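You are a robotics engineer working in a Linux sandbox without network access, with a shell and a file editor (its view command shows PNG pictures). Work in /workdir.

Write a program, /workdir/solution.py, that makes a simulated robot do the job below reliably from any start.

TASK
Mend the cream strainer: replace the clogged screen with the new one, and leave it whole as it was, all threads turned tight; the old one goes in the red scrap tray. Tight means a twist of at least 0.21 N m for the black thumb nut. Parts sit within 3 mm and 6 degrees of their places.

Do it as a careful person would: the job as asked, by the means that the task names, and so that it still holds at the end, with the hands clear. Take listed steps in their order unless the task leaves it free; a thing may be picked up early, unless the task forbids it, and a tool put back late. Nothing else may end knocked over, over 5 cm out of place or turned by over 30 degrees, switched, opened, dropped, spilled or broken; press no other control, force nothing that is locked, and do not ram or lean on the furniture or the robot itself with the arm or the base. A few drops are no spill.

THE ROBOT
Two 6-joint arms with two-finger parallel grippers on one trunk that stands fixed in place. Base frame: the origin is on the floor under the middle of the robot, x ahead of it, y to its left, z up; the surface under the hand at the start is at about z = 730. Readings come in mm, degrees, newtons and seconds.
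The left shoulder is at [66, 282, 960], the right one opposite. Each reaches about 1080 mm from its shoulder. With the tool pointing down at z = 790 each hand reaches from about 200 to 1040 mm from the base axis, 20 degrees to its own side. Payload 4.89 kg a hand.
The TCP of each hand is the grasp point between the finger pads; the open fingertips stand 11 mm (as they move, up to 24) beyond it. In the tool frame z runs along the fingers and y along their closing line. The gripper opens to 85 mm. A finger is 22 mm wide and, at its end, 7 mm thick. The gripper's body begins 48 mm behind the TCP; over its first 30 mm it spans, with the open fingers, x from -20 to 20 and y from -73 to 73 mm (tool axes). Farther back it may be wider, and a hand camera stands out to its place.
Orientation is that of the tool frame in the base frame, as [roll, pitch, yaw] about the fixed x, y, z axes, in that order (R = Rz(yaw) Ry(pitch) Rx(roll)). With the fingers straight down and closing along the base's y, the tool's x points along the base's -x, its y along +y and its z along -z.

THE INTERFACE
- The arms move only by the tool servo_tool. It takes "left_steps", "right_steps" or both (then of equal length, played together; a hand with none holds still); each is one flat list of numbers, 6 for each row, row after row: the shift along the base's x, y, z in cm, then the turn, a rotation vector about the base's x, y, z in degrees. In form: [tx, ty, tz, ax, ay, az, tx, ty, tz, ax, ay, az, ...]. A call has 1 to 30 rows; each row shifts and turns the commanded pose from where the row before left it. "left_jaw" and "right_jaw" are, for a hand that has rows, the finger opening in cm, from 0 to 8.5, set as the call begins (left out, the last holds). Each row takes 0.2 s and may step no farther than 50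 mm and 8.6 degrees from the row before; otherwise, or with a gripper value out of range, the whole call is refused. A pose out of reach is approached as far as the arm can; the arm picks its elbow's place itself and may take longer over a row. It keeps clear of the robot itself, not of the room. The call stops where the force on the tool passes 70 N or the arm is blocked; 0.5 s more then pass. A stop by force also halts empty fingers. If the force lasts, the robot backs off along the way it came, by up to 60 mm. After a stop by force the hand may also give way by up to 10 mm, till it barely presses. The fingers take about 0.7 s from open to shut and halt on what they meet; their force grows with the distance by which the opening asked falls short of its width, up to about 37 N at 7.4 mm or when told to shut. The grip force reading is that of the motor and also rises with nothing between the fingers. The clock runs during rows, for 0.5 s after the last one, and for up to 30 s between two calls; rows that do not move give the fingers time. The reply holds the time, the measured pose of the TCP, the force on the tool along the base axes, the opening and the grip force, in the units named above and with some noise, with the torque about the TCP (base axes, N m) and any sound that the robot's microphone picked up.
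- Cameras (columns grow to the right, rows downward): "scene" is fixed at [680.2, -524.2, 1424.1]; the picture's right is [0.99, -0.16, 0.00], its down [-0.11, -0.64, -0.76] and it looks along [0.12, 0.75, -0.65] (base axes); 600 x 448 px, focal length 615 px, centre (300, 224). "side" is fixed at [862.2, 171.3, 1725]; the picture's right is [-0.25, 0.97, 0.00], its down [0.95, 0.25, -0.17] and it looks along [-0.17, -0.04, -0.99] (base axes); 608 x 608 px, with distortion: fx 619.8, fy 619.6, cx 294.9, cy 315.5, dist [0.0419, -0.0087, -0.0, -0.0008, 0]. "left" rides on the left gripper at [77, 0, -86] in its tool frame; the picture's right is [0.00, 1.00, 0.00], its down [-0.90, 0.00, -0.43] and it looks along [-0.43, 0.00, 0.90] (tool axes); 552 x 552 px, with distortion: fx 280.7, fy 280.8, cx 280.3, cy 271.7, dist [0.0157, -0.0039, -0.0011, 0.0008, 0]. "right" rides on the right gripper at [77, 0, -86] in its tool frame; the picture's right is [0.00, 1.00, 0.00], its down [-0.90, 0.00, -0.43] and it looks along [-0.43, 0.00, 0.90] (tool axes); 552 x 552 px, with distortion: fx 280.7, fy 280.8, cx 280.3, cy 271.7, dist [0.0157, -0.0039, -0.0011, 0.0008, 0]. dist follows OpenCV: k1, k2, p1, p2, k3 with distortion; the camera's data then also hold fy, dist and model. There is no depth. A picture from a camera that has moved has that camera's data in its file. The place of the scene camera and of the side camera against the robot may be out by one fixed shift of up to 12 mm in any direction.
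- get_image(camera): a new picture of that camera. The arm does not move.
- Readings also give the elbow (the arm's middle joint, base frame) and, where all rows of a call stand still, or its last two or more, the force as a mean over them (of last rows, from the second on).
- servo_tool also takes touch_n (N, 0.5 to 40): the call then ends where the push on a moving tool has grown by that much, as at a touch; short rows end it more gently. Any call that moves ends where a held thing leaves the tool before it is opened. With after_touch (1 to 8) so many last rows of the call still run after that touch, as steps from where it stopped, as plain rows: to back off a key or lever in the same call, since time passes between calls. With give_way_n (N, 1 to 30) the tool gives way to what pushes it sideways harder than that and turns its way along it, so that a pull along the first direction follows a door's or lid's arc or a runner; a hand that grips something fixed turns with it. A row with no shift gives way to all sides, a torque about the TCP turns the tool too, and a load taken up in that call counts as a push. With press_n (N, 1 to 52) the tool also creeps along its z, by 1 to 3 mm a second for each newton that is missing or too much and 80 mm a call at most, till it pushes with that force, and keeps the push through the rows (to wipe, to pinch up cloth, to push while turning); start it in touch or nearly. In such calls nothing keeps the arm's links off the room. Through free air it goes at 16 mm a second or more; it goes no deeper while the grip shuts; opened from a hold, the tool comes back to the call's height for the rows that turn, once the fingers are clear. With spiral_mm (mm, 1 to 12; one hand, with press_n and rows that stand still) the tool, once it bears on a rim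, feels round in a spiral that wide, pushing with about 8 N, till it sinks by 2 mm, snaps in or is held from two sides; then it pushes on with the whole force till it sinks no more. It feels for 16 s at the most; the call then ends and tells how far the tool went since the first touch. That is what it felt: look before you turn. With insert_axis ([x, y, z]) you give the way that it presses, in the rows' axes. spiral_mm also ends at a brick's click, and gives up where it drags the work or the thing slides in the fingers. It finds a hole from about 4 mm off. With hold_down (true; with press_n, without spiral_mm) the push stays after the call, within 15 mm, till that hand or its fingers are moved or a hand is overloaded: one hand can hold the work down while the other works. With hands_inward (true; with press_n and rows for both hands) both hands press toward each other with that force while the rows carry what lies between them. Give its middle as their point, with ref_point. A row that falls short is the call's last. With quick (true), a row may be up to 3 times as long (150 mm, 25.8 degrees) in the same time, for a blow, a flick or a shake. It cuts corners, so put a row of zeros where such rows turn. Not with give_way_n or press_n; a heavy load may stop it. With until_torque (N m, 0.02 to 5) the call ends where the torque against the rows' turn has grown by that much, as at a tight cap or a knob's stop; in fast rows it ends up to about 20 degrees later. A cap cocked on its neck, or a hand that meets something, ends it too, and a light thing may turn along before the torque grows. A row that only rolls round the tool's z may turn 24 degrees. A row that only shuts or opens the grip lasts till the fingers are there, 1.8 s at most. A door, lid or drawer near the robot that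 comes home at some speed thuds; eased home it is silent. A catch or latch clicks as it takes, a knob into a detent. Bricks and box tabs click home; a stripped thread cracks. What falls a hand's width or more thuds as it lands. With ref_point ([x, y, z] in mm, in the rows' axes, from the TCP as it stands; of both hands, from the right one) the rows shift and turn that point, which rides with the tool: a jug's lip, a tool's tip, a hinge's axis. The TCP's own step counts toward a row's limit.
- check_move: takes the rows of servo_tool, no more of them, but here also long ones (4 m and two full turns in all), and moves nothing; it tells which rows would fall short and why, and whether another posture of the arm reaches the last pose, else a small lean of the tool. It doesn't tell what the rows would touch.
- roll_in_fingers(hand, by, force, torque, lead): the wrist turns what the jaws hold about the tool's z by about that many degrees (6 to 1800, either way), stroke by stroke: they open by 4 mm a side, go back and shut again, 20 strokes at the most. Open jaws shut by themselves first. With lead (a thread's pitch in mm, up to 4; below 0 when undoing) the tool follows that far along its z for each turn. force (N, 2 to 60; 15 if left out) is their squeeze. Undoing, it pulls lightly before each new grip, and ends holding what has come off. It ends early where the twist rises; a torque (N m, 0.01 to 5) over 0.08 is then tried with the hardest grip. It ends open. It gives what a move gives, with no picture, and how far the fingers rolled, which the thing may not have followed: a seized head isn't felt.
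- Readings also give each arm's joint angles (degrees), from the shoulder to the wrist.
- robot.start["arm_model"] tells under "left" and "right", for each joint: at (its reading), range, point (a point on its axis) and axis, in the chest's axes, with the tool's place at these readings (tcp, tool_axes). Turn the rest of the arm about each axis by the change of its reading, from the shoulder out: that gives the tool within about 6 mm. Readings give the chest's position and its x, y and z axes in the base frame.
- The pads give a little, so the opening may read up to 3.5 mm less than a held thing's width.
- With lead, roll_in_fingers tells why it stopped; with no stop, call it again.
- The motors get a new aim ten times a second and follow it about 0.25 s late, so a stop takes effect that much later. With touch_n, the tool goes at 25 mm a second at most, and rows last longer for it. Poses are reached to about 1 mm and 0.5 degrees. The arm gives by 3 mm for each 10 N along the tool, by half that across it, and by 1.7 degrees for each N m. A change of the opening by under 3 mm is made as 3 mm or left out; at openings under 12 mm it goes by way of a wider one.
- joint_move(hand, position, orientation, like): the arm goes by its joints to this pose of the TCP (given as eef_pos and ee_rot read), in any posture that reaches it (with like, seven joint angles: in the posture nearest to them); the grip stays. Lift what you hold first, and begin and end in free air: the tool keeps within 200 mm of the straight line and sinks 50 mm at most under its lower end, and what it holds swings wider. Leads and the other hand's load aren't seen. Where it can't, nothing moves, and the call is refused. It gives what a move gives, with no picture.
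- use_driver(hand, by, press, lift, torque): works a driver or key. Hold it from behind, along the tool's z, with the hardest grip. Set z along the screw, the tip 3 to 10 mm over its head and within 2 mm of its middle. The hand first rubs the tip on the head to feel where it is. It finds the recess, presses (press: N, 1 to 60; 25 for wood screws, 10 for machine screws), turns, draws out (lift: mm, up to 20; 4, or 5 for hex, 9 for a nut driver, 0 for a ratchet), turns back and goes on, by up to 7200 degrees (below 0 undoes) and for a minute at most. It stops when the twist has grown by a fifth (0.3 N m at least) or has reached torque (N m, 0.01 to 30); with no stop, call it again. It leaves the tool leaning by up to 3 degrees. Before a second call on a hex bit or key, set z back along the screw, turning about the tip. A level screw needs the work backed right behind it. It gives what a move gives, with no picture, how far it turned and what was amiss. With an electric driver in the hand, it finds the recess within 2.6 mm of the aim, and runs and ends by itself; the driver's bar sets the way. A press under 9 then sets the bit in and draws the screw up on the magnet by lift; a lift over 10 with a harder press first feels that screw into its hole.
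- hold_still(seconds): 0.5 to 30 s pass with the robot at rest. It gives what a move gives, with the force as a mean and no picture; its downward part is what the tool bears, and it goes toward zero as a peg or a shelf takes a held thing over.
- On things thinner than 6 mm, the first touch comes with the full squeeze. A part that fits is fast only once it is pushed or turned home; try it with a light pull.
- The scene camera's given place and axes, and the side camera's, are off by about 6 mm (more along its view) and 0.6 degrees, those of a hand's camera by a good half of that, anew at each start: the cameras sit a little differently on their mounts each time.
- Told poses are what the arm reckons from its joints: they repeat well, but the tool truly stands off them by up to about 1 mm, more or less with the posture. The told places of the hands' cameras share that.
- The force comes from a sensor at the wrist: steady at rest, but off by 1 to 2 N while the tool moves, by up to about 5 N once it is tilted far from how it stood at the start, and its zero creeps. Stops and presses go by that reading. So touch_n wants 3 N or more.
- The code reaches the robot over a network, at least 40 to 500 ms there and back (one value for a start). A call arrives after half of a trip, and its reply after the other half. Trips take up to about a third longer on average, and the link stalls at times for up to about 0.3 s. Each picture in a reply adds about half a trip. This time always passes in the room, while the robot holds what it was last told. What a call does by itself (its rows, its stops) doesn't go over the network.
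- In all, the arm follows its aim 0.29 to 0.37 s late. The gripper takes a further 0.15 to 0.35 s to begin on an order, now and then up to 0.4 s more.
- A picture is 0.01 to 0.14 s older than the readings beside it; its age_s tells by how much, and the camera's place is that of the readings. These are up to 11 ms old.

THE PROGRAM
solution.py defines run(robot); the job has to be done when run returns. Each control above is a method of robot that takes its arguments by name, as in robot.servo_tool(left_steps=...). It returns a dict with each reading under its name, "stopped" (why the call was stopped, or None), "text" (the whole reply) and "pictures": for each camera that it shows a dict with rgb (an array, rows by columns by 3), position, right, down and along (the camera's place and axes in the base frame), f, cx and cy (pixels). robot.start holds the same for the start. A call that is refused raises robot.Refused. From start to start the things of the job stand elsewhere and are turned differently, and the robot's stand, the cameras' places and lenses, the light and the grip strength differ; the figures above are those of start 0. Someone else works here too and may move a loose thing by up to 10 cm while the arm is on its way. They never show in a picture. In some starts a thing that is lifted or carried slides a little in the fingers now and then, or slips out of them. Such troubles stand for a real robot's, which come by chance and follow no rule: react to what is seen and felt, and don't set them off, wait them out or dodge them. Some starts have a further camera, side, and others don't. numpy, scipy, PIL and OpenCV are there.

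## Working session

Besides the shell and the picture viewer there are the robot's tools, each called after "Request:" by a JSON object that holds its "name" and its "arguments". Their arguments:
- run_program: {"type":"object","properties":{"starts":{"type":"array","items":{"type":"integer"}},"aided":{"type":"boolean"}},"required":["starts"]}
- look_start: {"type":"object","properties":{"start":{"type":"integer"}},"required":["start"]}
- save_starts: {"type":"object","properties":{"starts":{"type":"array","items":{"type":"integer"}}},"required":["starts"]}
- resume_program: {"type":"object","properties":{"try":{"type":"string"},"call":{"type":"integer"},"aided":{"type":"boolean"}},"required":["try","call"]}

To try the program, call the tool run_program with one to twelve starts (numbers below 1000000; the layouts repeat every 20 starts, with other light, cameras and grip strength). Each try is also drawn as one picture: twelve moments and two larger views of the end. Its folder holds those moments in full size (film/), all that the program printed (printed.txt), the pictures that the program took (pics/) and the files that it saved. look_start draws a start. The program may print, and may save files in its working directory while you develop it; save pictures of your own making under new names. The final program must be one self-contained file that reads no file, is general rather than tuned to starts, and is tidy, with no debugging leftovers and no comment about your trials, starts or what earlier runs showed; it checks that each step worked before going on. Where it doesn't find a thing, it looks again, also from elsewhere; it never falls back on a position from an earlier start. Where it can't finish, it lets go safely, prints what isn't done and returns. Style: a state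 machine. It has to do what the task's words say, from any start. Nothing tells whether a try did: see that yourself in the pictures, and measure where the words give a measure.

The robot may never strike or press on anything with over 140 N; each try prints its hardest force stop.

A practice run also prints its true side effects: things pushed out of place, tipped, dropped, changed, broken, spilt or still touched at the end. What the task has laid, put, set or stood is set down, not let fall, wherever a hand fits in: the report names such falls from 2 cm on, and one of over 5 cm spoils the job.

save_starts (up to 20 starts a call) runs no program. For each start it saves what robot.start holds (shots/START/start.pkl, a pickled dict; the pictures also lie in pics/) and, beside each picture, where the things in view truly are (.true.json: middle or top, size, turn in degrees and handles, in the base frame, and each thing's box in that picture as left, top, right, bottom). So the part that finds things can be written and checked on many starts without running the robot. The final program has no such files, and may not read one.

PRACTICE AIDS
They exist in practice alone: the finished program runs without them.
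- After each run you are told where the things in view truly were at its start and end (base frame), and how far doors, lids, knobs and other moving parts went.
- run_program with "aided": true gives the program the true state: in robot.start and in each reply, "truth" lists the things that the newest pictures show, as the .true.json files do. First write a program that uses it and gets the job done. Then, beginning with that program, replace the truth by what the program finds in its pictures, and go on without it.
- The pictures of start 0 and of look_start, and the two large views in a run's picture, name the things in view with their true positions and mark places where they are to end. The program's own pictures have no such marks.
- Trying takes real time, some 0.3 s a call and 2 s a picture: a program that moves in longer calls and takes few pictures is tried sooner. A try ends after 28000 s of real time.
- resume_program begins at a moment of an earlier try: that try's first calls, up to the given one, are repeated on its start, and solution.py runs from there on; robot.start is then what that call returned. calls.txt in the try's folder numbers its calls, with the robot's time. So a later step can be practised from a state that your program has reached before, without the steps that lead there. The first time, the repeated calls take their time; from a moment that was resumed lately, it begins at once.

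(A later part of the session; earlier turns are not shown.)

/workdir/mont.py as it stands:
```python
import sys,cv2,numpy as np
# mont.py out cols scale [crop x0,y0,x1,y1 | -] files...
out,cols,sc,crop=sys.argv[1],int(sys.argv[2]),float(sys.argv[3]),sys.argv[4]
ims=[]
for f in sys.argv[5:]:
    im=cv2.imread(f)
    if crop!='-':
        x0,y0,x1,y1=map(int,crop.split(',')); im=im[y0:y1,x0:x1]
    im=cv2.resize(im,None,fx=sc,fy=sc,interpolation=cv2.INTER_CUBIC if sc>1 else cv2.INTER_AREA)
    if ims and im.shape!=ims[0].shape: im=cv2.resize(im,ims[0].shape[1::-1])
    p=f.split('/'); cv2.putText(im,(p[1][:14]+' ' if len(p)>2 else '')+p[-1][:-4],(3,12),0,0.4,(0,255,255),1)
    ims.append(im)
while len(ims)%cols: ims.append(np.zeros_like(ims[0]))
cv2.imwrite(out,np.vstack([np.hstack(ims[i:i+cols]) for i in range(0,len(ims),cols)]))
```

Request:
{"name": "run_program", "arguments": {"starts": [0,1,2,3,4,5], "aided": true}}

```text
start 0: the program ran to its end; ended at 99 s after 46 calls; force stops 0; side effects: none; picture: runs/007_start0/film.png
truly, at the start (base frame, mm): new screen middle [797.0, 216.0, 765.0], turned -70.0 degrees; strainer cover middle [750.0, 105.0, 825.0], turned -90.0 degrees; black thumb nut middle [750.0, 163.0, 832.0], turned -90.0 degrees; black thumb nut middle [750.0, 47.0, 832.0], turned -90.0 degrees; scrap top [815.0, -17.0, 734.0], turned 4.0 degrees; pink mould sleeve middle [700.0, -280.0, 752.0], turned -90.0 degrees; blue mould sleeve middle [750.0, -280.0, 752.0], turned -90.0 degrees; filling plate middle [615.0, -313.0, 737.0], turned -90.0 degrees; blue mould sleeve middle [700.0, -330.0, 752.0], turned -90.0 degrees; dial thermometer middle [799.0, -331.0, 763.0], turned -90.0 degrees; pink mould sleeve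 middle [750.0, -330.0, 752.0], turned -90.0 degrees; red scrap tray middle [815.0, -17.0, 745.0], turned 4.0 degrees; blue eye shadow middle [665.0, 454.0, 734.0], turned -90.0 degrees; sleeve rack middle [750.0, -330.0, 741.0], turned -90.0 degrees; brown eye shadow middle [727.0, 454.0, 734.0], turned -90.0 degrees; pink mould sleeve middle [700.0, -380.0, 752.0], turned -90.0 degrees
truly, at the end (base frame, mm): new screen middle [797.0, 216.0, 765.0], turned -70.0 degrees; strainer cover middle [750.0, 105.0, 825.0], turned -90.0 degrees; black thumb nut middle [750.0, 163.0, 836.0], turned 106.0 degrees; black thumb nut middle [750.0, 47.0, 832.0], turned -90.0 degrees; scrap top [815.0, -17.0, 734.0], turned 4.0 degrees; red scrap tray middle [815.0, -17.0, 745.0], turned 4.0 degrees; brown eye shadow middle [727.0, 454.0, 734.0], turned -90.0 degrees; green eye shadow middle [789.0, 454.0, 734.0], turned -90.0 degrees; blue eye shadow middle [665.0, 454.0, 734.0], turned -90.0 degrees; cream strainer leaflet middle [1091.0, 208.0, 863.0], turned -82.0 degrees; filling plate middle [615.0, -313.0, 737.0], turned -90.0 degrees; cream eye shadow middle [727.0, 511.0, 734.0], turned -90.0 degrees; orange eye shadow middle [789.0, 511.0, 734.0], turned -90.0 degrees; pink mould sleeve middle [700.0, -380.0, 752.0], turned -90.0 degrees; grey eye shadow middle [665.0, 511.0, 734.0], turned -90.0 degrees; blue mould sleeve middle [700.0, -330.0, 752.0], turned -90.0 degrees
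] M [0.0, 0.04, 0.01] open 40.1 0.1 j7 -160.3 stop None
jaw left t 63.0 [750.2, 162.7, 854.8] [-179.9, 0.3, 9.7] F [0.8, -2.6, 0.3] M [-0.07, 0.02, 0.0] open 27.6 36.9 j7 -160.3 stop None
spin left t 66.9 [750.2, 162.5, 856.0] [179.9, 0.0, -30.1] F [-1.0, -3.0, 1.4] M [0.03, -0.12, -0.02] open 27.6 36.6 j7 159.8 stop None
pull left t 68.6 [750.2, 162.5, 856.0] [179.8, 0.1, -30.1] F [0.4, -3.5, -4.5] M [0.01, -0.19, -0.01] open 27.6 36.2 j7 159.9 stop None
ease left t 69.7 [750.2, 162.5, 856.0] [179.8, 0.1, -30.1] F [-0.3, -2.9, -0.6] M [0.11, -0.13, 0.02] open 27.6 36.6 j7 159.9 stop None
jaw left t 71.6 [750.2, 162.4, 856.0] [179.8, 0.2, -30.0] F [0.4, 0.0, 0.0] M [0.01, 0.07, 0.0] open 40.3 0.1 j7 160.0 stop None
spin left t 75.5 [750.5, 163.5, 856.0] [180.0, 0.3, 9.7] F [0.3, 0.0, -0.4] M [0.01, 0.04, 0.01] open 40.3 0.1 j7 -160.4 stop None
jaw left t 77.2 [750.2, 162.7, 856.4] [179.8, 0.2, 9.8] F [0.3, -2.7, 0.0] M [-0.05, -0.05, 0.0] open 27.1 36.8 j7 -160.3 stop None
spin left t 81.1 [750.1, 162.5, 857.4] [-180.0, -0.1, -30.1] F [-0.2, -2.5, 2.7] M [0.01, 0.04, -0.03] open 27.1 36.6 j7 159.9 stop None
pull left t 82.9 [750.1, 162.5, 857.4] [-180.0, -0.1, -30.0] F [0.6, -2.7, -1.6] M [-0.05, -0.03, 0.02] open 27.1 36.7 j7 160.0 stop None
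STROKES 4
HELD grip black thumb nut [ -0.1   0.5 -21.4] yaw 110.0 tilt 0 t 0.0
move left t 85.2 [749.9, 162.8, 903.3] [-179.9, -0.1, -30.2] F [0.0, -0.4, 0.4] M [0.05, 0.0, 0.02] open 15.1 0.1 j7 159.7 stop stopped in row 3 (left hand): the held thing left the tool; the commanded pose is now the measured one
EVENT slip-out of black thumb nut at [749.9 162.8 903.3] t since lift 2.299999999999997
move left t 93.8 [750.3, 163.0, 950.6] [180.0, 0.0, 179.9] F [0.4, 0.1, -0.4] M [0.0, 0.04, -0.01] open 85.2 0.2 j7 9.9 stop None
EVENT lies {'name': 'black thumb nut', 'centre': [750.0, 163.0, 836.0], 'size': [28.0, 28.0, 36.0], 'yaw': 106.0, 'tilt': 0, 'foot_top_z': [818.0, 854.0]}
move left t 95.5 [749.7, 162.9, 889.8] [179.9, -0.2, 179.9] F [0.2, 0.3, -0.1] M [-0.04, 0.03, 0.0] open 85.2 0.0 j7 9.9 stop None
{'name': 'black thumb nut', 'centre': [750.0, 163.0, 836.0], 'size': [28.0, 28.0, 36.0], 'yaw': 106.0, 'tilt': 0, 'foot_top_z': [818.0, 854.0]}
move left t 98.7 [749.8, 162.9, 889.8] [-180.0, 0.0, -109.5] F [0.2, 0.4, -0.1] M [-0.05, 0.03, -0.01] open 85.2 0.1 j7 80.4 stop None
{'name': 'black thumb nut', 'centre': [750.0, 163.0, 836.0], 'size': [28.0, 28.0, 36.0], 'yaw': 106.0, 'tilt': 0, 'foot_top_z': [818.0, 854.0]}

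start 1: the program ran to its end; ended at 223 s after 101 calls; force stops 1, the hardest at 75 N; side effects: none; picture: runs/007_start1/film.png
truly, at the start (base frame, mm): new screen middle [665.0, 143.0, 765.0], turned 26.0 degrees; strainer cover middle [650.0, 5.0, 825.0], turned -90.0 degrees; black thumb nut middle [650.0, 63.0, 832.0], turned -90.0 degrees; black thumb nut middle [650.0, -53.0, 832.0], turned -90.0 degrees; scrap top [680.0, -131.0, 734.0], turned 31.0 degrees; pink mould sleeve middle [600.0, -380.0, 752.0], turned -90.0 degrees; dial thermometer middle [699.0, -431.0, 763.0], turned -90.0 degrees; blue mould sleeve middle [650.0, -380.0, 752.0], turned -90.0 degrees; blue mould sleeve middle [600.0, -430.0, 752.0], turned -90.0 degrees; pink mould sleeve middle [650.0, -430.0, 752.0], turned -90.0 degrees; filling plate middle [515.0, -413.0, 737.0], turned -90.0 degrees; pink mould sleeve middle [600.0, -480.0, 752.0], turned -90.0 degrees; sleeve rack middle [650.0, -430.0, 741.0], turned -90.0 degrees; blue mould sleeve middle [650.0, -480.0, 752.0], turned -90.0 degrees; blue eye shadow middle [565.0, 354.0, 734.0], turned -90.0 degrees; red scrap tray middle [680.0, -131.0, 745.0], turned 31.0 degrees
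truly, at the end (base frame, mm): new screen middle [665.0, 143.0, 765.0], turned 26.0 degrees; strainer cover middle [650.0, 5.0, 825.0], turned -90.0 degrees; black thumb nut middle [539.0, 5.0, 748.0], turned -151.0 degrees; black thumb nut middle [650.0, -53.0, 836.0], turned -9.0 degrees; scrap top [680.0, -131.0, 734.0], turned 31.0 degrees; red scrap tray middle [680.0, -131.0, 745.0], turned 31.0 degrees; cream strainer leaflet middle [924.0, -106.0, 863.0], turned -80.0 degrees; filling plate middle [515.0, -413.0, 737.0], turned -90.0 degrees; pink mould sleeve middle [600.0, -380.0, 752.0], turned -90.0 degrees; blue mould sleeve middle [600.0, -430.0, 752.0], turned -90.0 degrees; pink mould sleeve middle [600.0, -480.0, 752.0], turned -90.0 degrees; blue mould sleeve middle [650.0, -380.0, 752.0], turned -90.0 degrees; pink mould sleeve middle [650.0, -430.0, 752.0], turned -90.0 degrees; dial thermometer middle [699.0, -431.0, 763.0], turned -90.0 degrees; blue mould sleeve middle [650.0, -480.0, 752.0], turned -90.0 degrees; sleeve rack middle [650.0, -430.0, 741.0], turned -90.0 degrees
, -0.4, -48.4] F [-0.1, -0.1, -5.2] M [0.1, -0.3, 0.03] open 27.2 42.0 j7 160.0 stop None
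ease left t 191.4 [650.3, -53.0, 857.0] [179.8, -0.4, -48.4] F [-1.3, 0.1, -1.0] M [0.14, -0.26, 0.02] open 27.2 41.7 j7 160.0 stop None
jaw left t 193.0 [650.4, -53.0, 856.9] [179.6, 0.1, -48.5] F [-0.4, -0.3, 0.6] M [0.05, -0.07, 0.0] open 39.6 0.1 j7 159.9 stop None
spin left t 197.1 [649.9, -53.0, 857.0] [179.9, 0.1, -8.3] F [-0.2, 0.4, 0.4] M [-0.07, -0.05, 0.0] open 39.6 0.2 j7 -159.9 stop None
jaw left t 198.7 [649.9, -53.1, 857.2] [179.9, 0.0, -8.2] F [-0.5, 0.0, 0.6] M [-0.11, -0.09, -0.01] open 27.5 42.0 j7 -159.8 stop None
spin left t 202.8 [650.1, -52.9, 858.2] [179.9, 0.0, -48.4] F [-0.3, -0.8, 3.3] M [0.1, -0.07, -0.03] open 27.5 41.5 j7 160.1 stop None
pull left t 204.6 [650.1, -52.9, 858.2] [179.9, 0.0, -48.5] F [-0.1, -0.6, -1.6] M [0.08, -0.09, 0.03] open 27.5 41.8 j7 160.0 stop None
STROKES 4
HELD grip black thumb nut [ -0.1  -0.1 -22.2] yaw 109.0 tilt 0 t 0.0
move left t 207.0 [648.9, -51.2, 876.6] [179.8, 0.5, -48.5] F [-3.4, 3.3, 5.5] M [0.08, 0.01, -0.01] open 26.8 41.1 j7 159.9 stop stopped in row 3 (left hand): the force on the tool passed its limit at 75 N (the readings are from after the stop); the commanded pose is now the measured one
HELD lift black thumb nut [  1.1  -1.8 -40.6] yaw 116.0 tilt 0 t 2.4
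spin left t 210.3 [650.7, -51.8, 879.6] [180.0, 0.4, -178.2] F [0.0, -0.3, 0.1] M [0.03, 0.01, 0.01] open 14.8 0.1 j7 30.2 stop stopped in row 6 (left hand): the held thing left the tool; the commanded pose is now the measured one
EVENT slip-out of black thumb nut at [650.7 -51.8 879.6] t since lift 5.700000000000017
move left t 216.4 [650.4, -51.4, 949.1] [179.8, -0.3, 179.9] F [-0.5, -0.5, 0.4] M [0.06, -0.08, -0.01] open 85.1 0.1 j7 28.3 stop None
EVENT lies {'name': 'black thumb nut', 'centre': [650.0, -53.0, 836.0], 'size': [28.0, 28.0, 36.0], 'yaw': -9.0, 'tilt': 0, 'foot_top_z': [818.0, 854.0]}
move left t 218.5 [650.3, -53.4, 890.0] [180.0, 0.2, 179.9] F [-0.1, -0.8, 0.9] M [0.11, -0.03, 0.01] open 85.1 0.1 j7 28.5 stop None
{'name': 'black thumb nut', 'centre': [650.0, -53.0, 836.0], 'size': [28.0, 28.0, 36.0], 'yaw': -9.0, 'tilt': 0, 'foot_top_z': [818.0, 854.0]}
move left t 222.0 [650.3, -53.3, 890.1] [180.0, 0.2, -109.8] F [0.1, 0.0, 0.9] M [0.0, 0.03, 0.0] open 85.1 0.1 j7 98.7 stop None
{'name': 'black thumb nut', 'centre': [650.0, -53.0, 836.0], 'size': [28.0, 28.0, 36.0], 'yaw': -9.0, 'tilt': 0, 'foot_top_z': [818.0, 854.0]}

start 2: the program ran to its end; ended at 298 s after 167 calls; force stops 0; side effects: cs clogged was dropped, not set down; picture: runs/007_start2/film.png
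truly, at the start (base frame, mm): new screen middle [600.0, 32.0, 765.0], turned 19.0 degrees; strainer cover middle [750.0, -45.0, 825.0], turned -90.0 degrees; black thumb nut middle [750.0, 13.0, 832.0], turned -90.0 degrees; black thumb nut middle [750.0, -103.0, 832.0], turned -90.0 degrees; scrap top [698.0, -173.0, 734.0], turned -24.0 degrees; blue eye shadow middle [665.0, 304.0, 734.0], turned -90.0 degrees; grey eye shadow middle [665.0, 361.0, 734.0], turned -90.0 degrees; brown eye shadow middle [727.0, 304.0, 734.0], turned -90.0 degrees; cream eye shadow middle [727.0, 361.0, 734.0], turned -90.0 degrees; gold eye shadow middle [665.0, 418.0, 734.0], turned -90.0 degrees; green eye shadow middle [789.0, 304.0, 734.0], turned -90.0 degrees; black eye shadow middle [727.0, 418.0, 734.0], turned -90.0 degrees; orange eye shadow middle [789.0, 361.0, 734.0], turned -90.0 degrees; pink eye shadow middle [665.0, 475.0, 734.0], turned -90.0 degrees; red scrap tray middle [698.0, -173.0, 745.0], turned -24.0 degrees; pink mould sleeve middle [700.0, -430.0, 752.0], turned -90.0 degrees
truly, at the end (base frame, mm): new screen middle [600.0, 32.0, 765.0], turned 19.0 degrees; screen retainer middle [810.0, 144.0, 741.0], turned -90.0 degrees; strainer cover middle [690.0, 134.0, 747.0], turned -90.0 degrees; black thumb nut middle [630.0, -45.0, 748.0], turned -150.0 degrees; black thumb nut middle [841.0, 65.0, 748.0], turned -138.0 degrees; clogged screen middle [827.0, -192.0, 749.0], turned -23.0 degrees; scrap top [697.0, -173.0, 734.0], turned -24.0 degrees; red scrap tray middle [697.0, -173.0, 745.0], turned -24.0 degrees; cream strainer leaflet middle [1002.0, -71.0, 863.0], turned -108.0 degrees; blue mould sleeve middle [750.0, -430.0, 752.0],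 turned -90.0 degrees; pink mould sleeve middle [700.0, -430.0, 752.0], turned -90.0 degrees; dial thermometer middle [799.0, -481.0, 763.0], turned -90.0 degrees; pink mould sleeve middle [750.0, -480.0, 752.0], turned -90.0 degrees; sleeve rack middle [750.0, -480.0, 741.0], turned -90.0 degrees; blue mould sleeve middle [700.0, -480.0, 752.0], turned -90.0 degrees; blue mould sleeve middle [750.0, -530.0, 752.0], turned -90.0 degrees
 along as the tool got
HELD down screen retainer [ -0.1  -0.5 -25.5] yaw -90.0 tilt 0 t 7.5
jaw left t 267.4 [810.1, 144.6, 767.6] [-179.9, 0.0, -90.0] F [0.2, -0.2, 0.8] M [0.02, 0.01, 0.03] open 35.5 0.1 j7 100.5 stop None
move left t 269.0 [810.0, 144.6, 899.1] [-179.9, 0.0, -90.0] F [-0.2, -0.3, 0.2] M [0.02, -0.03, 0.0] open 35.5 0.0 j7 100.5 stop None
move left t 272.2 [448.9, 400.0, 1050.8] [-180.0, 0.4, 179.9] F [-0.1, -0.2, 0.2] M [0.03, -0.02, 0.03] open 35.5 0.0 j7 -17.3 stop None
move right t 275.4 [750.0, -44.1, 1000.0] [-179.9, -0.1, 180.0] F [-0.2, -0.8, -0.2] M [0.09, -0.04, 0.0] open 85.1 0.0 j7 18.8 stop None
move right t 278.8 [749.6, -45.8, 914.7] [179.8, -0.1, -90.1] F [-0.3, -0.9, -0.5] M [0.14, -0.06, 0.03] open 52.4 0.1 j7 -71.2 stop None
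move right t 281.1 [750.2, -45.2, 832.0] [-179.8, 0.1, -90.2] F [0.1, -0.6, 0.1] M [0.08, 0.02, 0.04] open 52.4 0.1 j7 -71.2 stop None
jaw right t 283.6 [750.2, -45.2, 832.2] [-179.8, 0.1, -90.2] F [-0.1, -0.6, 0.1] M [0.08, -0.01, 0.04] open 36.9 45.5 j7 -71.2 stop None
HELD grip clogged screen [ -0.2   0.2 -45.2] yaw -90.0 tilt 0 t 0.0
move right t 285.6 [750.5, -45.2, 915.2] [-179.8, 0.1, -90.2] F [0.3, -0.7, -1.5] M [0.11, 0.05, 0.01] open 36.9 45.8 j7 -71.2 stop None
HELD lift clogged screen [ -0.5   0.2 -45.2] yaw -90.0 tilt 0 t 2.0
move right t 287.5 [726.7, -100.7, 914.8] [-179.8, 0.2, -129.4] F [0.1, -0.2, -0.3] M [0.02, 0.03, 0.02] open 30.0 0.0 j7 -35.4 stop stopped in row 6 (right hand): the held thing left the tool; the commanded pose is now the measured one
EVENT slip-out of clogged screen at [ 726.7 -100.7  914.8] t since lift 3.8999999999999773
move right t 293.3 [726.9, -100.4, 949.7] [180.0, -0.2, 180.0] F [0.6, -0.5, -0.6] M [0.06, 0.08, 0.0] open 85.1 0.1 j7 15.1 stop None
EVENT lies {'name': 'clogged screen', 'centre': [827.0, -192.0, 749.0], 'size': [37.0, 37.0, 70.0], 'yaw': -23.0, 'tilt': 90, 'foot_top_z': [724.0, 773.0]}
move right t 295.1 [827.0, -191.8, 889.9] [179.8, 0.1, -179.9] F [-0.4, 0.4, 0.1] M [-0.07, -0.07, 0.0] open 85.1 0.1 j7 6.7 stop None
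{'name': 'clogged screen', 'centre': [827.0, -192.0, 749.0], 'size': [37.0, 37.0, 70.0], 'yaw': -23.0, 'tilt': 90, 'foot_top_z': [724.0, 773.0]}
move right t 297.8 [827.2, -191.8, 890.1] [-179.9, 0.2, -110.1] F [0.3, 0.0, -0.4] M [-0.02, 0.04, 0.03] open 85.1 0.0 j7 -63.0 stop None
{'name': 'clogged screen', 'centre': [827.0, -192.0, 749.0], 'size': [37.0, 37.0, 70.0], 'yaw': -23.0, 'tilt': 90, 'foot_top_z': [724.0, 773.0]}

start 3: the program ran to its end; ended at 769 s after 283 calls; force stops 0; side effects: none; picture: runs/007_start3/film.png
truly, at the start (base frame, mm): new screen middle [510.0, 68.0, 765.0], turned -96.0 degrees; strainer cover middle [650.0, -45.0, 825.0], turned -90.0 degrees; black thumb nut middle [650.0, 13.0, 832.0], turned -90.0 degrees; black thumb nut middle [650.0, -103.0, 832.0], turned -90.0 degrees; scrap top [641.0, -167.0, 734.0], turned -177.0 degrees; dial thermometer middle [699.0, -481.0, 763.0], turned -90.0 degrees; blue mould sleeve middle [650.0, -430.0, 752.0], turned -90.0 degrees; pink mould sleeve middle [600.0, -430.0, 752.0], turned -90.0 degrees; pink mould sleeve middle [650.0, -480.0, 752.0], turned -90.0 degrees; blue mould sleeve middle [600.0, -480.0, 752.0], turned -90.0 degrees; sleeve rack middle [650.0, -480.0, 741.0], turned -90.0 degrees; blue mould sleeve middle [650.0, -530.0, 752.0], turned -90.0 degrees; pink mould sleeve middle [600.0, -530.0, 752.0], turned -90.0 degrees; brown eye shadow middle [627.0, 304.0, 734.0], turned -90.0 degrees; green eye shadow middle [689.0, 304.0, 734.0], turned -90.0 degrees; blue eye shadow middle [565.0, 304.0, 734.0], turned -90.0 degrees
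truly, at the end (base frame, mm): new screen middle [650.0, -45.0, 787.0], turned -6.0 degrees; strainer cover middle [650.0, -45.0, 825.0], turned -90.0 degrees; black thumb nut middle [650.0, 13.0, 832.0], turned -35.0 degrees; black thumb nut middle [650.0, -103.0, 832.0], turned -25.0 degrees; clogged screen middle [642.0, -168.0, 769.0], turned -180.0 degrees; scrap top [641.0, -167.0, 734.0], turned -177.0 degrees; red scrap tray middle [641.0, -167.0, 745.0], turned -177.0 degrees; cream strainer leaflet middle [948.0, -51.0, 863.0], turned -94.0 degrees; filling plate middle [515.0, -463.0, 737.0], turned -90.0 degrees; pink mould sleeve middle [600.0, -430.0, 752.0], turned -90.0 degrees; blue mould sleeve middle [600.0, -480.0, 752.0], turned -90.0 degrees; pink mould sleeve middle [600.0, -530.0, 752.0], turned -90.0 degrees; blue mould sleeve middle [650.0, -430.0, 752.0], turned -90.0 degrees; pink mould sleeve middle [650.0, -480.0, 752.0], turned -90.0 degrees; dial thermometer middle [699.0, -481.0, 763.0], turned -90.0 degrees; sleeve rack middle [650.0, -480.0, 741.0], turned -90.0 degrees
0.04, 0.04] open 26.6 38.0 j7 159.9 stop None
spin left t 594.5 [649.9, -103.1, 857.8] [-179.8, -0.2, -11.8] F [-0.1, 0.4, 0.6] M [-0.13, -0.08, 0.08] open 26.6 37.8 j7 -159.9 stop None
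pull left t 596.1 [649.9, -103.1, 857.8] [-179.8, -0.1, -11.8] F [-0.4, 0.1, -5.7] M [-0.09, -0.09, 0.06] open 26.6 37.9 j7 -160.0 stop None
HELD started black thumb nut [  0.1   0.1 -19.8] yaw 33.0 tilt 0 t 17.3
ease left t 597.1 [649.9, -103.1, 857.8] [-179.8, -0.2, -11.8] F [-1.3, 0.4, -0.7] M [-0.03, -0.08, 0.06] open 26.6 38.2 j7 -160.0 stop None
ROLL left t 663.9 [649.8, -102.9, 855.7] [179.3, -0.6, -1.5] F [-0.6, 0.0, 0.2] M [-0.01, -0.11, 0.03] open 40.7 0.1 j7 -149.9 stop None
['fingers rolled: 890.0', 'strokes: 6']
ROLL left t 730.9 [649.5, -103.0, 853.4] [179.6, -0.2, -0.3] F [-0.9, 0.1, -0.3] M [-0.02, -0.15, 0.03] open 40.7 0.1 j7 -148.6 stop None
['fingers rolled: 900.0', 'strokes: 6']
ROLL left t 756.7 [649.9, -102.9, 853.1] [-179.5, 1.0, 170.7] F [-0.4, 0.0, -0.2] M [0.0, -0.1, 0.05] open 40.7 0.0 j7 22.4 stop the twist at the wrist rose to the torque asked for
['fingers rolled: 42.0', 'strokes: 2', 'stopped: the twist at the wrist rose to the torque asked for']
HELD tight black thumb nut [  0.1  -0.1 -21.1] yaw -25.0 tilt 0 t 177.9
spin left t 758.1 [649.8, -102.9, 853.0] [-178.8, 0.3, -151.5] F [-0.6, 0.3, -0.1] M [-0.07, -0.12, 0.03] open 40.7 0.0 j7 60.2 stop None
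jaw left t 759.6 [649.8, -103.0, 852.9] [-179.0, 0.3, -151.5] F [-1.1, 0.1, 1.1] M [0.07, 0.0, 0.05] open 27.8 37.4 j7 60.2 stop None
TWIST left t 761.0 [649.8, -103.0, 852.9] [-179.2, 0.2, -151.9] F [-0.3, -0.2, 0.0] M [-0.22, -0.28, 0.11] open 27.8 37.8 j7 59.8 stop None
TWIST left t 762.3 [649.9, -102.9, 852.7] [-179.1, 0.3, -152.1] F [0.9, -1.5, -0.5] M [0.23, 0.08, 0.2] open 27.8 37.2 j7 59.6 stop None
TWIST left t 763.7 [649.9, -102.9, 852.7] [-179.2, 0.3, -152.9] F [0.0, -0.7, 0.1] M [0.22, 0.1, 0.21] open 27.8 38.2 j7 58.8 stop None
TWIST left t 765.0 [649.9, -102.9, 852.7] [-179.1, 0.4, -153.2] F [1.1, -1.0, -0.3] M [0.18, 0.15, 0.2] open 27.8 37.5 j7 58.5 stop None
TWIST left t 766.4 [649.9, -102.9, 852.7] [-179.1, 0.2, -153.7] F [0.2, -0.7, 0.3] M [0.21, 0.05, 0.17] open 27.8 37.3 j7 58.0 stop None
jaw left t 767.9 [649.8, -102.8, 852.7] [-178.9, 0.6, -154.2] F [-0.6, 0.1, -0.3] M [-0.03, -0.13, 0.04] open 45.1 0.0 j7 57.5 stop None
move left t 769.5 [650.2, -103.1, 900.2] [-179.8, -0.2, -179.8] F [-0.6, 0.0, -0.3] M [0.01, -0.13, 0.04] open 45.1 0.1 j7 31.9 stop None
EVENT finished

start 4: the program ran to its end; ended at 68 s after 34 calls; force stops 0; side effects: none; picture: runs/007_start4/film.png
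truly, at the start (base frame, mm): new screen middle [832.0, 112.0, 765.0], turned 110.0 degrees; strainer cover middle [700.0, 55.0, 825.0], turned -90.0 degrees; black thumb nut middle [700.0, 113.0, 832.0], turned -90.0 degrees; black thumb nut middle [700.0, -3.0, 832.0], turned -90.0 degrees; scrap top [689.0, -93.0, 734.0], turned 13.0 degrees; brown eye shadow middle [677.0, 404.0, 734.0], turned -90.0 degrees; blue eye shadow middle [615.0, 404.0, 734.0], turned -90.0 degrees; green eye shadow middle [739.0, 404.0, 734.0], turned -90.0 degrees; red scrap tray middle [689.0, -93.0, 745.0], turned 13.0 degrees; cream eye shadow middle [677.0, 461.0, 734.0], turned -90.0 degrees; grey eye shadow middle [615.0, 461.0, 734.0], turned -90.0 degrees; pink mould sleeve middle [650.0, -330.0, 752.0], turned -90.0 degrees; orange eye shadow middle [739.0, 461.0, 734.0], turned -90.0 degrees; filling plate middle [565.0, -363.0, 737.0], turned -90.0 degrees; blue mould sleeve middle [700.0, -330.0, 752.0], turned -90.0 degrees; black eye shadow middle [677.0, 518.0, 734.0], turned -90.0 degrees
truly, at the end (base frame, mm): new screen middle [832.0, 112.0, 765.0], turned 110.0 degrees; strainer cover middle [700.0, 55.0, 825.0], turned -90.0 degrees; black thumb nut middle [700.0, 113.0, 834.0], turned -169.0 degrees; black thumb nut middle [700.0, -3.0, 832.0], turned -90.0 degrees; scrap top [689.0, -93.0, 734.0], turned 13.0 degrees; red scrap tray middle [689.0, -93.0, 745.0], turned 13.0 degrees; brown eye shadow middle [677.0, 404.0, 734.0], turned -90.0 degrees; green eye shadow middle [739.0, 404.0, 734.0], turned -90.0 degrees; filling plate middle [565.0, -363.0, 737.0], turned -90.0 degrees; blue eye shadow middle [615.0, 404.0, 734.0], turned -90.0 degrees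; cream strainer leaflet middle [1002.0, -43.0, 863.0], turned -95.0 degrees; blue mould sleeve middle [650.0, -380.0, 752.0], turned -90.0 degrees; pink mould sleeve middle [650.0, -430.0, 752.0], turned -90.0 degrees; pink mould sleeve middle [650.0, -330.0, 752.0], turned -90.0 degrees; cream eye shadow middle [677.0, 461.0, 734.0], turned -90.0 degrees; orange eye shadow middle [739.0, 461.0, 734.0], turned -90.0 degrees
, -0.03, 0.01] open 42.0 0.0 j7 -160.0 stop None
jaw left t 33.4 [700.2, 112.8, 852.8] [179.6, -0.2, 5.4] F [0.2, -3.1, 0.0] M [-0.18, -0.02, 0.02] open 27.6 43.0 j7 -160.0 stop None
spin left t 37.3 [700.1, 112.8, 853.9] [-179.9, -0.4, -34.5] F [-0.7, -3.0, 1.6] M [0.03, -0.02, -0.01] open 27.6 44.0 j7 160.2 stop None
pull left t 39.0 [700.1, 112.8, 853.9] [-179.9, -0.4, -34.3] F [0.9, -3.7, -5.0] M [0.02, -0.08, 0.0] open 27.6 43.9 j7 160.4 stop None
ease left t 40.1 [700.1, 112.8, 853.9] [-179.9, -0.5, -34.3] F [-0.3, -3.1, -0.6] M [0.0, -0.04, 0.0] open 27.6 43.6 j7 160.4 stop None
jaw left t 41.6 [700.1, 113.5, 853.8] [-179.9, -0.5, -34.8] F [-0.1, -0.5, 0.0] M [0.04, -0.03, 0.03] open 40.0 0.1 j7 159.8 stop None
spin left t 45.5 [700.1, 113.2, 854.0] [179.6, -0.2, 5.5] F [0.0, -0.2, 0.0] M [0.01, -0.03, 0.02] open 40.0 0.1 j7 -159.9 stop None
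jaw left t 47.0 [700.2, 113.0, 854.2] [179.6, -0.2, 5.5] F [0.1, -2.3, 0.1] M [0.0, -0.07, 0.02] open 26.8 43.3 j7 -159.9 stop None
spin left t 50.9 [700.1, 112.5, 855.4] [180.0, -0.5, -34.6] F [-0.5, -2.7, 2.9] M [-0.01, -0.01, -0.01] open 26.8 43.8 j7 160.1 stop None
pull left t 52.6 [700.1, 112.5, 855.4] [180.0, -0.5, -34.4] F [0.3, -4.1, -1.7] M [0.02, -0.07, -0.01] open 26.8 44.2 j7 160.3 stop None
STROKES 2
HELD grip black thumb nut [ -0.1   0.5 -21.4] yaw -170.0 tilt 0 t 0.0
move left t 54.6 [700.5, 113.4, 902.7] [-179.9, -0.5, -34.6] F [0.3, -0.1, 0.8] M [-0.01, 0.03, 0.02] open 15.2 0.0 j7 160.1 stop stopped in row 3 (left hand): the held thing left the tool; the commanded pose is now the measured one
EVENT slip-out of black thumb nut at [700.5 113.4 902.7] t since lift 2.0
move left t 63.1 [700.9, 113.2, 949.8] [179.9, 0.1, -180.0] F [-0.3, -0.1, 0.0] M [0.0, -0.06, 0.02] open 85.2 0.0 j7 14.8 stop None
EVENT lies {'name': 'black thumb nut', 'centre': [700.0, 113.0, 834.0], 'size': [28.0, 28.0, 36.0], 'yaw': -169.0, 'tilt': 0, 'foot_top_z': [816.0, 852.0]}
move left t 64.7 [700.2, 113.2, 890.7] [179.9, 0.1, -179.9] F [-0.4, -0.2, 0.2] M [0.0, -0.09, 0.03] open 85.2 0.1 j7 14.9 stop None
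{'name': 'black thumb nut', 'centre': [700.0, 113.0, 834.0], 'size': [28.0, 28.0, 36.0], 'yaw': -169.0, 'tilt': 0, 'foot_top_z': [816.0, 852.0]}
move left t 67.8 [699.9, 113.0, 888.7] [-179.9, 0.0, -109.9] F [0.1, -0.3, 0.4] M [0.01, 0.01, 0.01] open 85.2 0.0 j7 84.8 stop None
{'name': 'black thumb nut', 'centre': [700.0, 113.0, 834.0], 'size': [28.0, 28.0, 36.0], 'yaw': -169.0, 'tilt': 0, 'foot_top_z': [816.0, 852.0]}

start 5: the program ran to its end; ended at 80 s after 43 calls; force stops 1, the hardest at 70 N; side effects: none; picture: runs/007_start5/film.png
truly, at the start (base frame, mm): new screen middle [577.0, 33.0, 765.0], turned 26.0 degrees; strainer cover middle [700.0, 55.0, 825.0], turned -90.0 degrees; black thumb nut middle [700.0, 113.0, 832.0], turned -90.0 degrees; black thumb nut middle [700.0, -3.0, 832.0], turned -90.0 degrees; scrap top [760.0, -145.0, 734.0], turned -90.0 degrees; pink mould sleeve middle [650.0, -330.0, 752.0], turned -90.0 degrees; filling plate middle [565.0, -363.0, 737.0], turned -90.0 degrees; blue mould sleeve middle [650.0, -380.0, 752.0], turned -90.0 degrees; blue mould sleeve middle [700.0, -330.0, 752.0], turned -90.0 degrees; dial thermometer middle [749.0, -381.0, 763.0], turned -90.0 degrees
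truly, at the end (base frame, mm): new screen middle [577.0, 33.0, 765.0], turned 26.0 degrees; strainer cover middle [700.0, 55.0, 825.0], turned -90.0 degrees; black thumb nut middle [700.0, 113.0, 835.0], turned -42.0 degrees; black thumb nut middle [700.0, -3.0, 832.0], turned -90.0 degrees; scrap top [760.0, -145.0, 734.0], turned -90.0 degrees; red scrap tray middle [760.0, -145.0, 745.0], turned -90.0 degrees; cream strainer leaflet middle [1008.0, 16.0, 863.0], turned -89.0 degrees; brown eye shadow middle [677.0, 404.0, 734.0], turned -90.0 degrees; green eye shadow middle [739.0, 404.0, 734.0], turned -90.0 degrees; filling plate middle [565.0, -363.0, 737.0], turned -90.0 degrees; blue eye shadow middle [615.0, 404.0, 734.0], turned -90.0 degrees; blue mould sleeve middle [650.0, -380.0, 752.0], turned -90.0 degrees; pink mould sleeve middle [650.0, -430.0, 752.0], turned -90.0 degrees; pink mould sleeve middle [650.0, -330.0, 752.0], turned -90.0 degrees; cream eye shadow middle [677.0, 461.0, 734.0], turned -90.0 degrees; orange eye shadow middle [739.0, 461.0, 734.0], turned -90.0 degrees
 -0.3, -35.0] F [0.1, 1.2, -1.1] M [-0.19, 0.14, 0.01] open 26.6 46.8 j7 159.9 stop None
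jaw left t 53.6 [699.9, 112.3, 855.4] [-179.3, -0.6, -35.0] F [-0.4, -0.1, -0.1] M [0.01, -0.07, -0.01] open 40.7 0.0 j7 159.9 stop None
spin left t 57.5 [700.2, 112.3, 855.3] [180.0, -0.6, 5.2] F [0.1, -0.9, -0.1] M [0.12, 0.02, 0.0] open 40.7 0.1 j7 -160.0 stop None
jaw left t 59.0 [700.2, 112.4, 855.5] [180.0, -0.6, 5.2] F [0.4, -0.7, 0.1] M [0.09, 0.04, 0.0] open 27.8 46.4 j7 -160.0 stop None
spin left t 62.8 [700.0, 112.4, 856.6] [-179.8, -0.6, -34.9] F [1.4, -3.0, 2.0] M [0.06, 0.04, -0.03] open 27.8 47.0 j7 159.9 stop None
pull left t 64.4 [700.0, 112.4, 856.7] [-179.8, -0.6, -34.6] F [2.2, -3.4, -2.2] M [0.04, 0.0, -0.03] open 27.8 46.7 j7 160.1 stop None
STROKES 3
HELD grip black thumb nut [  0.    0.6 -21.7] yaw 150.0 tilt 0 t 0.0
move left t 65.9 [698.8, 113.5, 864.4] [-180.0, -0.2, -34.5] F [2.6, 0.2, -6.6] M [0.1, -0.03, -0.02] open 26.6 46.9 j7 160.2 stop stopped in row 3 (left hand): the force on the tool passed its limit at 70 N (the readings are from after the stop); the commanded pose is now the measured one
HELD lift black thumb nut [  1.2  -0.5 -29.4] yaw 161.0 tilt 0 t 1.5
spin left t 68.1 [701.2, 113.2, 863.8] [-179.8, 0.5, -164.6] F [10.8, -2.7, -4.2] M [0.06, -0.23, 0.03] open 26.6 46.7 j7 30.1 stop None
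move left t 69.6 [785.9, 65.8, 893.2] [179.9, -0.3, -177.2] F [-0.7, -0.5, -0.2] M [0.06, -0.1, -0.01] open 14.8 0.1 j7 19.3 stop stopped in row 4 (left hand): the held thing left the tool; the commanded pose is now the measured one
EVENT slip-out of black thumb nut at [785.9  65.8 893.2] t since lift 5.199999999999989
move left t 75.1 [786.2, 65.9, 950.0] [-180.0, -0.1, -180.0] F [0.4, -0.8, 0.0] M [0.12, 0.06, -0.01] open 85.1 0.0 j7 16.4 stop None
EVENT lies {'name': 'black thumb nut', 'centre': [700.0, 113.0, 835.0], 'size': [28.0, 28.0, 36.0], 'yaw': -42.0, 'tilt': 0, 'foot_top_z': [817.0, 853.0]}
move left t 76.7 [699.6, 112.8, 890.7] [-179.9, 0.0, -180.0] F [0.2, -0.4, 1.0] M [0.06, 0.03, 0.01] open 85.1 0.0 j7 14.7 stop None
{'name': 'black thumb nut', 'centre': [700.0, 113.0, 835.0], 'size': [28.0, 28.0, 36.0], 'yaw': -42.0, 'tilt': 0, 'foot_top_z': [817.0, 853.0]}
move left t 79.5 [699.7, 112.7, 889.4] [179.9, -0.1, -110.0] F [0.2, -0.8, 0.7] M [0.12, 0.02, 0.0] open 85.1 0.1 j7 84.8 stop None
{'name': 'black thumb nut', 'centre': [700.0, 113.0, 835.0], 'size': [28.0, 28.0, 36.0], 'yaw': -42.0, 'tilt': 0, 'foot_top_z': [817.0, 853.0]}
```

```bash
cd /workdir; ls runs; grep "EVENT\|STROKES\|FIT" runs/0{07,08,09,10,11,12}*/printed.txt | cut -c6-200
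```

```text
002_start12
003_start12
004_start12
005_start12
006_start12
007_start0
007_start1
007_start2
007_start3
007_start4
007_start5
007_start0/printed.txt:STROKES 4
007_start0/printed.txt:EVENT slip-out of black thumb nut at [749.9 162.8 903.3] t since lift 2.299999999999997
007_start0/printed.txt:EVENT lies {'name': 'black thumb nut', 'centre': [750.0, 163.0, 836.0], 'size': [28.0, 28.0, 36.0], 'yaw': 106.0, 'tilt': 0, 'foot_top_z': [818.0, 854.0]}
007_start1/printed.txt:STROKES 7
007_start1/printed.txt:STROKES 4
007_start1/printed.txt:EVENT slip-out of black thumb nut at [650.7 -51.8 879.6] t since lift 5.700000000000017
007_start1/printed.txt:EVENT lies {'name': 'black thumb nut', 'centre': [650.0, -53.0, 836.0], 'size': [28.0, 28.0, 36.0], 'yaw': -9.0, 'tilt': 0, 'foot_top_z': [818.0, 854.0]}
007_start2/printed.txt:STROKES 7
007_start2/printed.txt:STROKES 7
007_start2/printed.txt:EVENT slip-out of clogged screen at [ 726.7 -100.7  914.8] t since lift 3.8999999999999773
007_start2/printed.txt:EVENT lies {'name': 'clogged screen', 'centre': [827.0, -192.0, 749.0], 'size': [37.0, 37.0, 70.0], 'yaw': -23.0, 'tilt': 90, 'foot_top_z': [724.0, 773.0]}
007_start3/printed.txt:STROKES 7
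007_start3/printed.txt:STROKES 7
007_start3/printed.txt:FIT new screen z 832.4 want 832
007_start3/printed.txt:FIT screen retainer z 851.4 want 852
007_start3/printed.txt:FIT strainer cover z 844.3 want 843
007_start3/printed.txt:FIT nut z 860.9
007_start3/printed.txt:FIT nut z 859.0
007_start3/printed.txt:EVENT finished
007_start4/printed.txt:STROKES 2
007_start4/printed.txt:EVENT slip-out of black thumb nut at [700.5 113.4 902.7] t since lift 2.0
007_start4/printed.txt:EVENT lies {'name': 'black thumb nut', 'centre': [700.0, 113.0, 834.0], 'size': [28.0, 28.0, 36.0], 'yaw': -169.0, 'tilt': 0, 'foot_top_z': [816.0, 852.0]}
007_start5/printed.txt:STROKES 3
007_start5/printed.txt:EVENT slip-out of black thumb nut at [785.9  65.8 893.2] t since lift 5.199999999999989
007_start5/printed.txt:EVENT lies {'name': 'black thumb nut', 'centre': [700.0, 113.0, 835.0], 'size': [28.0, 28.0, 36.0], 'yaw': -42.0, 'tilt': 0, 'foot_top_z': [817.0, 853.0]}grep: runs/008*/printed.txt: No such file or directory
grep: runs/009*/printed.txt: No such file or directory
grep: runs/010*/printed.txt: No such file or directory
grep: runs/011*/printed.txt: No such file or directory
grep: runs/012*/printed.txt: No such file or directory
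```

```bash
cd /workdir; grep -h "HELD" runs/007_start2/printed.txt | cut -c6-90 | paste - - | column -t -s$'\t' | head -20; echo; grep -h "HELD" runs/007_start3/printed.txt | cut -c6-90| sed 's/black thumb //; s/strainer //; s/screen ret/ret/' | paste - - | column -t -s$'\t' | tail -n 14; grep -h "^pull" runs/007_start3/printed.txt | awk '{print $7,$13,$14,$15}' | tr '\n' ';'; grep -A7 -m1 "FIT nut" runs/007_start3/printed.txt | cut -c1-160; ls runs/007_start3 | head -8
```

```text
854.2] 0.0, -5.7] M;855.4] -0.2, -3.1] M;856.3] -0.3, -5.5] M;857.7] -0.5, -5.7] M;858.9] 0.0, -2.9] M;859.5] -0.1, -6.0] M;862.6] 0.1, -0.4] M;854.2] -0.4, -2.7] M;855.0] -0.7, -5.3] M;856.6] -0.2, -3.0] M;857.1] -0.1, -5.6] M;858.2] 0.1, -5.9] M;859.7] -0.1, -5.4] M;862.4] 0.2, -0.9] M;859.8] -0.4, -3.6] M;857.8] 0.1, -5.7] M;FIT nut z 860.9
HELD in black thumb nut [ -0.3   0.7 -21.9] yaw -12.0 tilt 0 t 10.6
press left t 368.6 [650.3, 12.3, 860.9] [-179.9, 0.1, -44.2] F [-0.1, -2.8, 2.6] M [-0.13, -0.01, 0.05] open 27.8 37.8 j7 159.7 stop None
spin left t 372.3 [650.1, 12.8, 859.8] [-179.8, -0.2, -3.9] F [3.2, -0.2, 0.6] M [-0.29, -0.02, 0.06] open 27.8 37.9 j7 -160.0 stop None
pull left t 373.9 [650.1, 12.8, 859.8] [-179.7, -0.3, -4.1] F [3.5, -0.4, -3.6] M [-0.37, -0.08, 0.01] open 27.8 37.9 j7 -160.2 stop None
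HELD started black thumb nut [ -0.1   0.2 -21.8] yaw 28.0 tilt 0 t 17.0
ease left t 374.9 [650.1, 12.8, 859.8] [-179.6, -0.4, -4.2] F [2.5, 1.4, 1.2] M [-0.32, -0.05, 0.05] open 27.8 37.7 j7 -160.2 stop None
ROLL left t 441.4 [649.6, 13.0, 857.9] [179.7, -0.7, 6.1] F [-0.6, 0.6, -0.1] M [-0.1, -0.1, 0.03] open 41.1 0.1 j7 -150.1 stop None
calls.txt
film
film.png
pics
printed.txt
solution.py
v000_survey.pkl
v001_calib.pklbash: column: command not found
bash: column: command not found
```

```bash
cd /workdir
for s in 2 3; do grep -h "HELD" runs/007_start$s/printed.txt | sed 's/HELD //; s/black thumb //; s/strainer //; s/screen ret/ret/; s/  */ /g' | tr '\n' '|'; echo; echo; done; du -sh runs/007_start3
```

```text
grip nut [ -0.4 0.3 -21.5] yaw -10.0 tilt 0 t 0.0|lift nut [ -0.1 0. -20.7] yaw -10.0 tilt 0 t 1.4|carry nut [ -0.8 0.1 -21.4] yaw -150.0 tilt 0 t 5.2|down nut [ -0.2 -0.1 -21.3] yaw -150.0 tilt 0 t 9.1|grip nut [ -0.5 0.1 -21.7] yaw -11.0 tilt 1 t 0.0|lift nut [ -0.7 0.2 -21.9] yaw -11.0 tilt 1 t 1.3|carry nut [ -0.5 0.2 -22. ] yaw -143.0 tilt 0 t 5.3|down nut [ -0.6 -0.2 -21.8] yaw -139.0 tilt 0 t 9.1|grip cover [ -0.2 -0.1 -17.9] yaw -90.0 tilt 0 t 0.0|lift cover [ -0.1 -0.1 -17.5] yaw -90.0 tilt 0 t 1.6|carry cover [ -0.2 -0.7 -17.9] yaw -90.0 tilt 1 t 3.6|down cover [ -0.2 -0.7 -17.9] yaw -90.0 tilt 0 t 7.7|grip retainer [ 0. -0.6 -25.5] yaw -90.0 tilt 0 t 0.0|lift retainer [ 0.5 -0.8 -26.1] yaw -90.0 tilt 0 t 1.6|carry retainer [ -0.3 -1.1 -26.2] yaw -90.0 tilt 1 t 3.5|down retainer [ -0.1 -0.5 -25.5] yaw -90.0 tilt 0 t 7.5|grip clogged screen [ -0.2 0.2 -45.2] yaw -90.0 tilt 0 t 0.0|lift clogged screen [ -0.5 0.2 -45.2] yaw -90.0 tilt 0 t 2.0|

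grip nut [ 0.2 0.3 -21.6] yaw -11.0 tilt 0 t 0.0|lift nut [ 0.5 0.1 -21. ] yaw -11.0 tilt 0 t 1.3|carry nut [ -0.4 -0.2 -20.7] yaw -148.0 tilt 0 t 5.0|down nut [ -0.4 0.3 -21. ] yaw -148.0 tilt 0 t 8.7|grip nut [ -0.3 0.3 -21.4] yaw -11.0 tilt 0 t 0.0|lift nut [ -0.1 0.4 -21.2] yaw -11.0 tilt 0 t 1.2|carry nut [ 0.4 0.7 -20.6] yaw -139.0 tilt 0 t 4.9|down nut [ -0.6 0.2 -20.9] yaw -139.0 tilt 0 t 8.7|grip cover [ -0.5 0.1 -17.6] yaw -90.0 tilt 0 t 0.0|lift cover [ 0.1 -0.2 -17.8] yaw -90.0 tilt 0 t 1.5|carry cover [ 0.1 0.3 -17.5] yaw -90.0 tilt 0 t 3.3|down cover [ -0.4 -0.1 -17.7] yaw -90.0 tilt 0 t 7.3|grip retainer [ -0.1 -0.1 -26.3] yaw -90.0 tilt 0 t 0.0|lift retainer [ -0.3 0. -26.4] yaw -90.0 tilt 0 t 1.5|carry retainer [ 0.4 0.3 -26.9] yaw -90.0 tilt 0 t 3.2|down retainer [ 0.2 -0.1 -26.4] yaw -90.0 tilt 0 t 6.9|grip clogged screen [ -0.3 0.6 -44.5] yaw -90.0 tilt 0 t 0.0|lift clogged screen [ 0.6 0.8 -44.8] yaw -90.0 tilt 0 t 1.8|carry clogged screen [ 1.9 -0.4 -44.9] yaw 180.0 tilt 0 t 6.2|down clogged screen [ 1.4 -0.5 -44.7] yaw -180.0 tilt 0 t 10.0|grip new screen [ 0.7 -0.2 -45.4] yaw -96.0 tilt 0 t 0.0|lift new screen [ 0.2 -0.5 -45.2] yaw -96.0 tilt 0 t 2.0|carry new screen [ 0. 0.2 -45.7] yaw -6.0 tilt 0 t 5.4|over new screen [ -0.1 -0.1 -45.4] yaw -6.0 tilt 0 t 6.9|in new screen [ 0.1 -0.2 -45.4] yaw -6.0 tilt 0 t 13.4|grip retainer [ -0.1 -0.7 -25.5] yaw -90.0 tilt 0 t 0.0|lift retainer [ -0.2 -0.6 -25.3] yaw -90.0 tilt 0 t 2.3|carry retainer [ 0.3 -0.4 -26. ] yaw -90.0 tilt 0 t 4.0|over retainer [ 0.2 -0.4 -26.3] yaw -90.0 tilt 0 t 5.6|in retainer [ 0. -0.1 -25.4] yaw -90.0 tilt 0 t 8.1|grip cover [ 0.6 0. -18.9] yaw -90.0 tilt 0 t 0.0|lift cover [ 0.5 0.6 -18.7] yaw -91.0 tilt 0 t 2.3|carry cover [ 0. 0.5 -19.3] yaw -90.0 tilt 0 t 4.2|over cover [ -0.3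 0.6 -18.4] yaw -90.0 tilt 1 t 5.6|in cover [ -0.1 0.6 -19.3] yaw -90.0 tilt 0 t 9.8|grip nut [ 0.4 -0.1 -21.4] yaw -148.0 tilt 1 t 0.0|lift nut [ 0.7 0. -20.9] yaw -148.0 tilt 1 t 2.2|over nut [ -0.2 1.2 -20.8] yaw -12.0 tilt 2 t 7.4|in nut [ -0.3 0.7 -21.9] yaw -12.0 tilt 0 t 10.6|started nut [ -0.1 0.2 -21.8] yaw 28.0 tilt 0 t 17.0|tight nut [ 0.3 0.1 -21.9] yaw -34.0 tilt 0 t 203.4|grip nut [ 0.5 -0.5 -20.7] yaw -139.0 tilt 0 t 0.0|lift nut [ -0.4 -0.3 -20.1] yaw -139.0 tilt 0 t 2.3|over nut [ -0.1 0.6 -19. ] yaw -7.0 tilt 0 t 7.4|in nut [ 0.1 0.1 -20. ] yaw -7.0 tilt 0 t 10.9|started nut [ 0.1 0.1 -19.8] yaw 33.0 tilt 0 t 17.3|tight nut [ 0.1 -0.1 -21.1] yaw -25.0 tilt 0 t 177.9|

53M	runs/007_start3
```

```bash
cd /workdir; cat > dv.py <<'EOF'
import pickle,cv2,numpy as np,glob
def load(f):
    d=pickle.load(open(f,'rb')); p=d['pic']
    if p['rgb'].ndim<3: p['rgb']=cv2.imdecode(p['rgb'],1)
    return d
def sheet(ims,cols,out='tmp/a.png'):
    ims=list(ims)
    while len(ims)%cols: ims.append(np.zeros_like(ims[0]))
    cv2.imwrite(out,np.vstack([np.hstack(ims[i:i+cols]) for i in range(0,len(ims),cols)])[:,:,::-1])
EOF
ls runs/007_start3/*.pkl | sed 's/.*\/v//; s/.pkl//' | tr '\n' ' '; python3 -c "
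from dv import *
fs=sorted(glob.glob('runs/007_start3/v*.pkl'))
sel=[f for f in fs if 'held_over' in f][:4]+[fs[2]]+sorted(glob.glob('runs/007_start2/v*dropped.pkl'))[1:2]
ims=[]
for f in sel:
    im=load(f)['pic']['rgb'][170:420,165:395]
    ims.append(cv2.resize(np.clip(255*(im/255.)**.7,0,255).astype('uint8'),None,fx=2,fy=2,interpolation=cv2.INTER_CUBIC))
sheet(ims,3)"
```

```text
000_survey 001_calib 002_calib 003_calib 004_calib 005_calib 006_held_grip 007_held_lift 008_held_carry 009_held_down 010_held_grip 011_held_lift 012_held_carry 013_held_down 014_above 015_at 016_held_grip 017_held_lift 018_held_carry 019_held_down 020_above 021_at 022_held_grip 023_held_lift 024_held_carry 025_held_down 026_above 027_at 028_held_grip 029_held_lift 030_tray 031_held_carry 032_held_down 033_tray 034_above 035_at 036_held_grip 037_held_lift 038_held_carry 039_held_over 040_held_in 041_above 042_at 043_held_grip 044_held_lift 045_held_carry 046_held_over 047_held_in 048_above 049_at 050_held_grip 051_held_lift 052_held_carry 053_held_over 054_held_in 055_above 056_at 057_held_grip 058_held_lift 059_held_over 060_held_in 061_held_started 062_held_tight 063_above 064_at 065_held_grip 066_held_lift 067_held_over 068_held_in 069_held_started 070_held_tight 
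```

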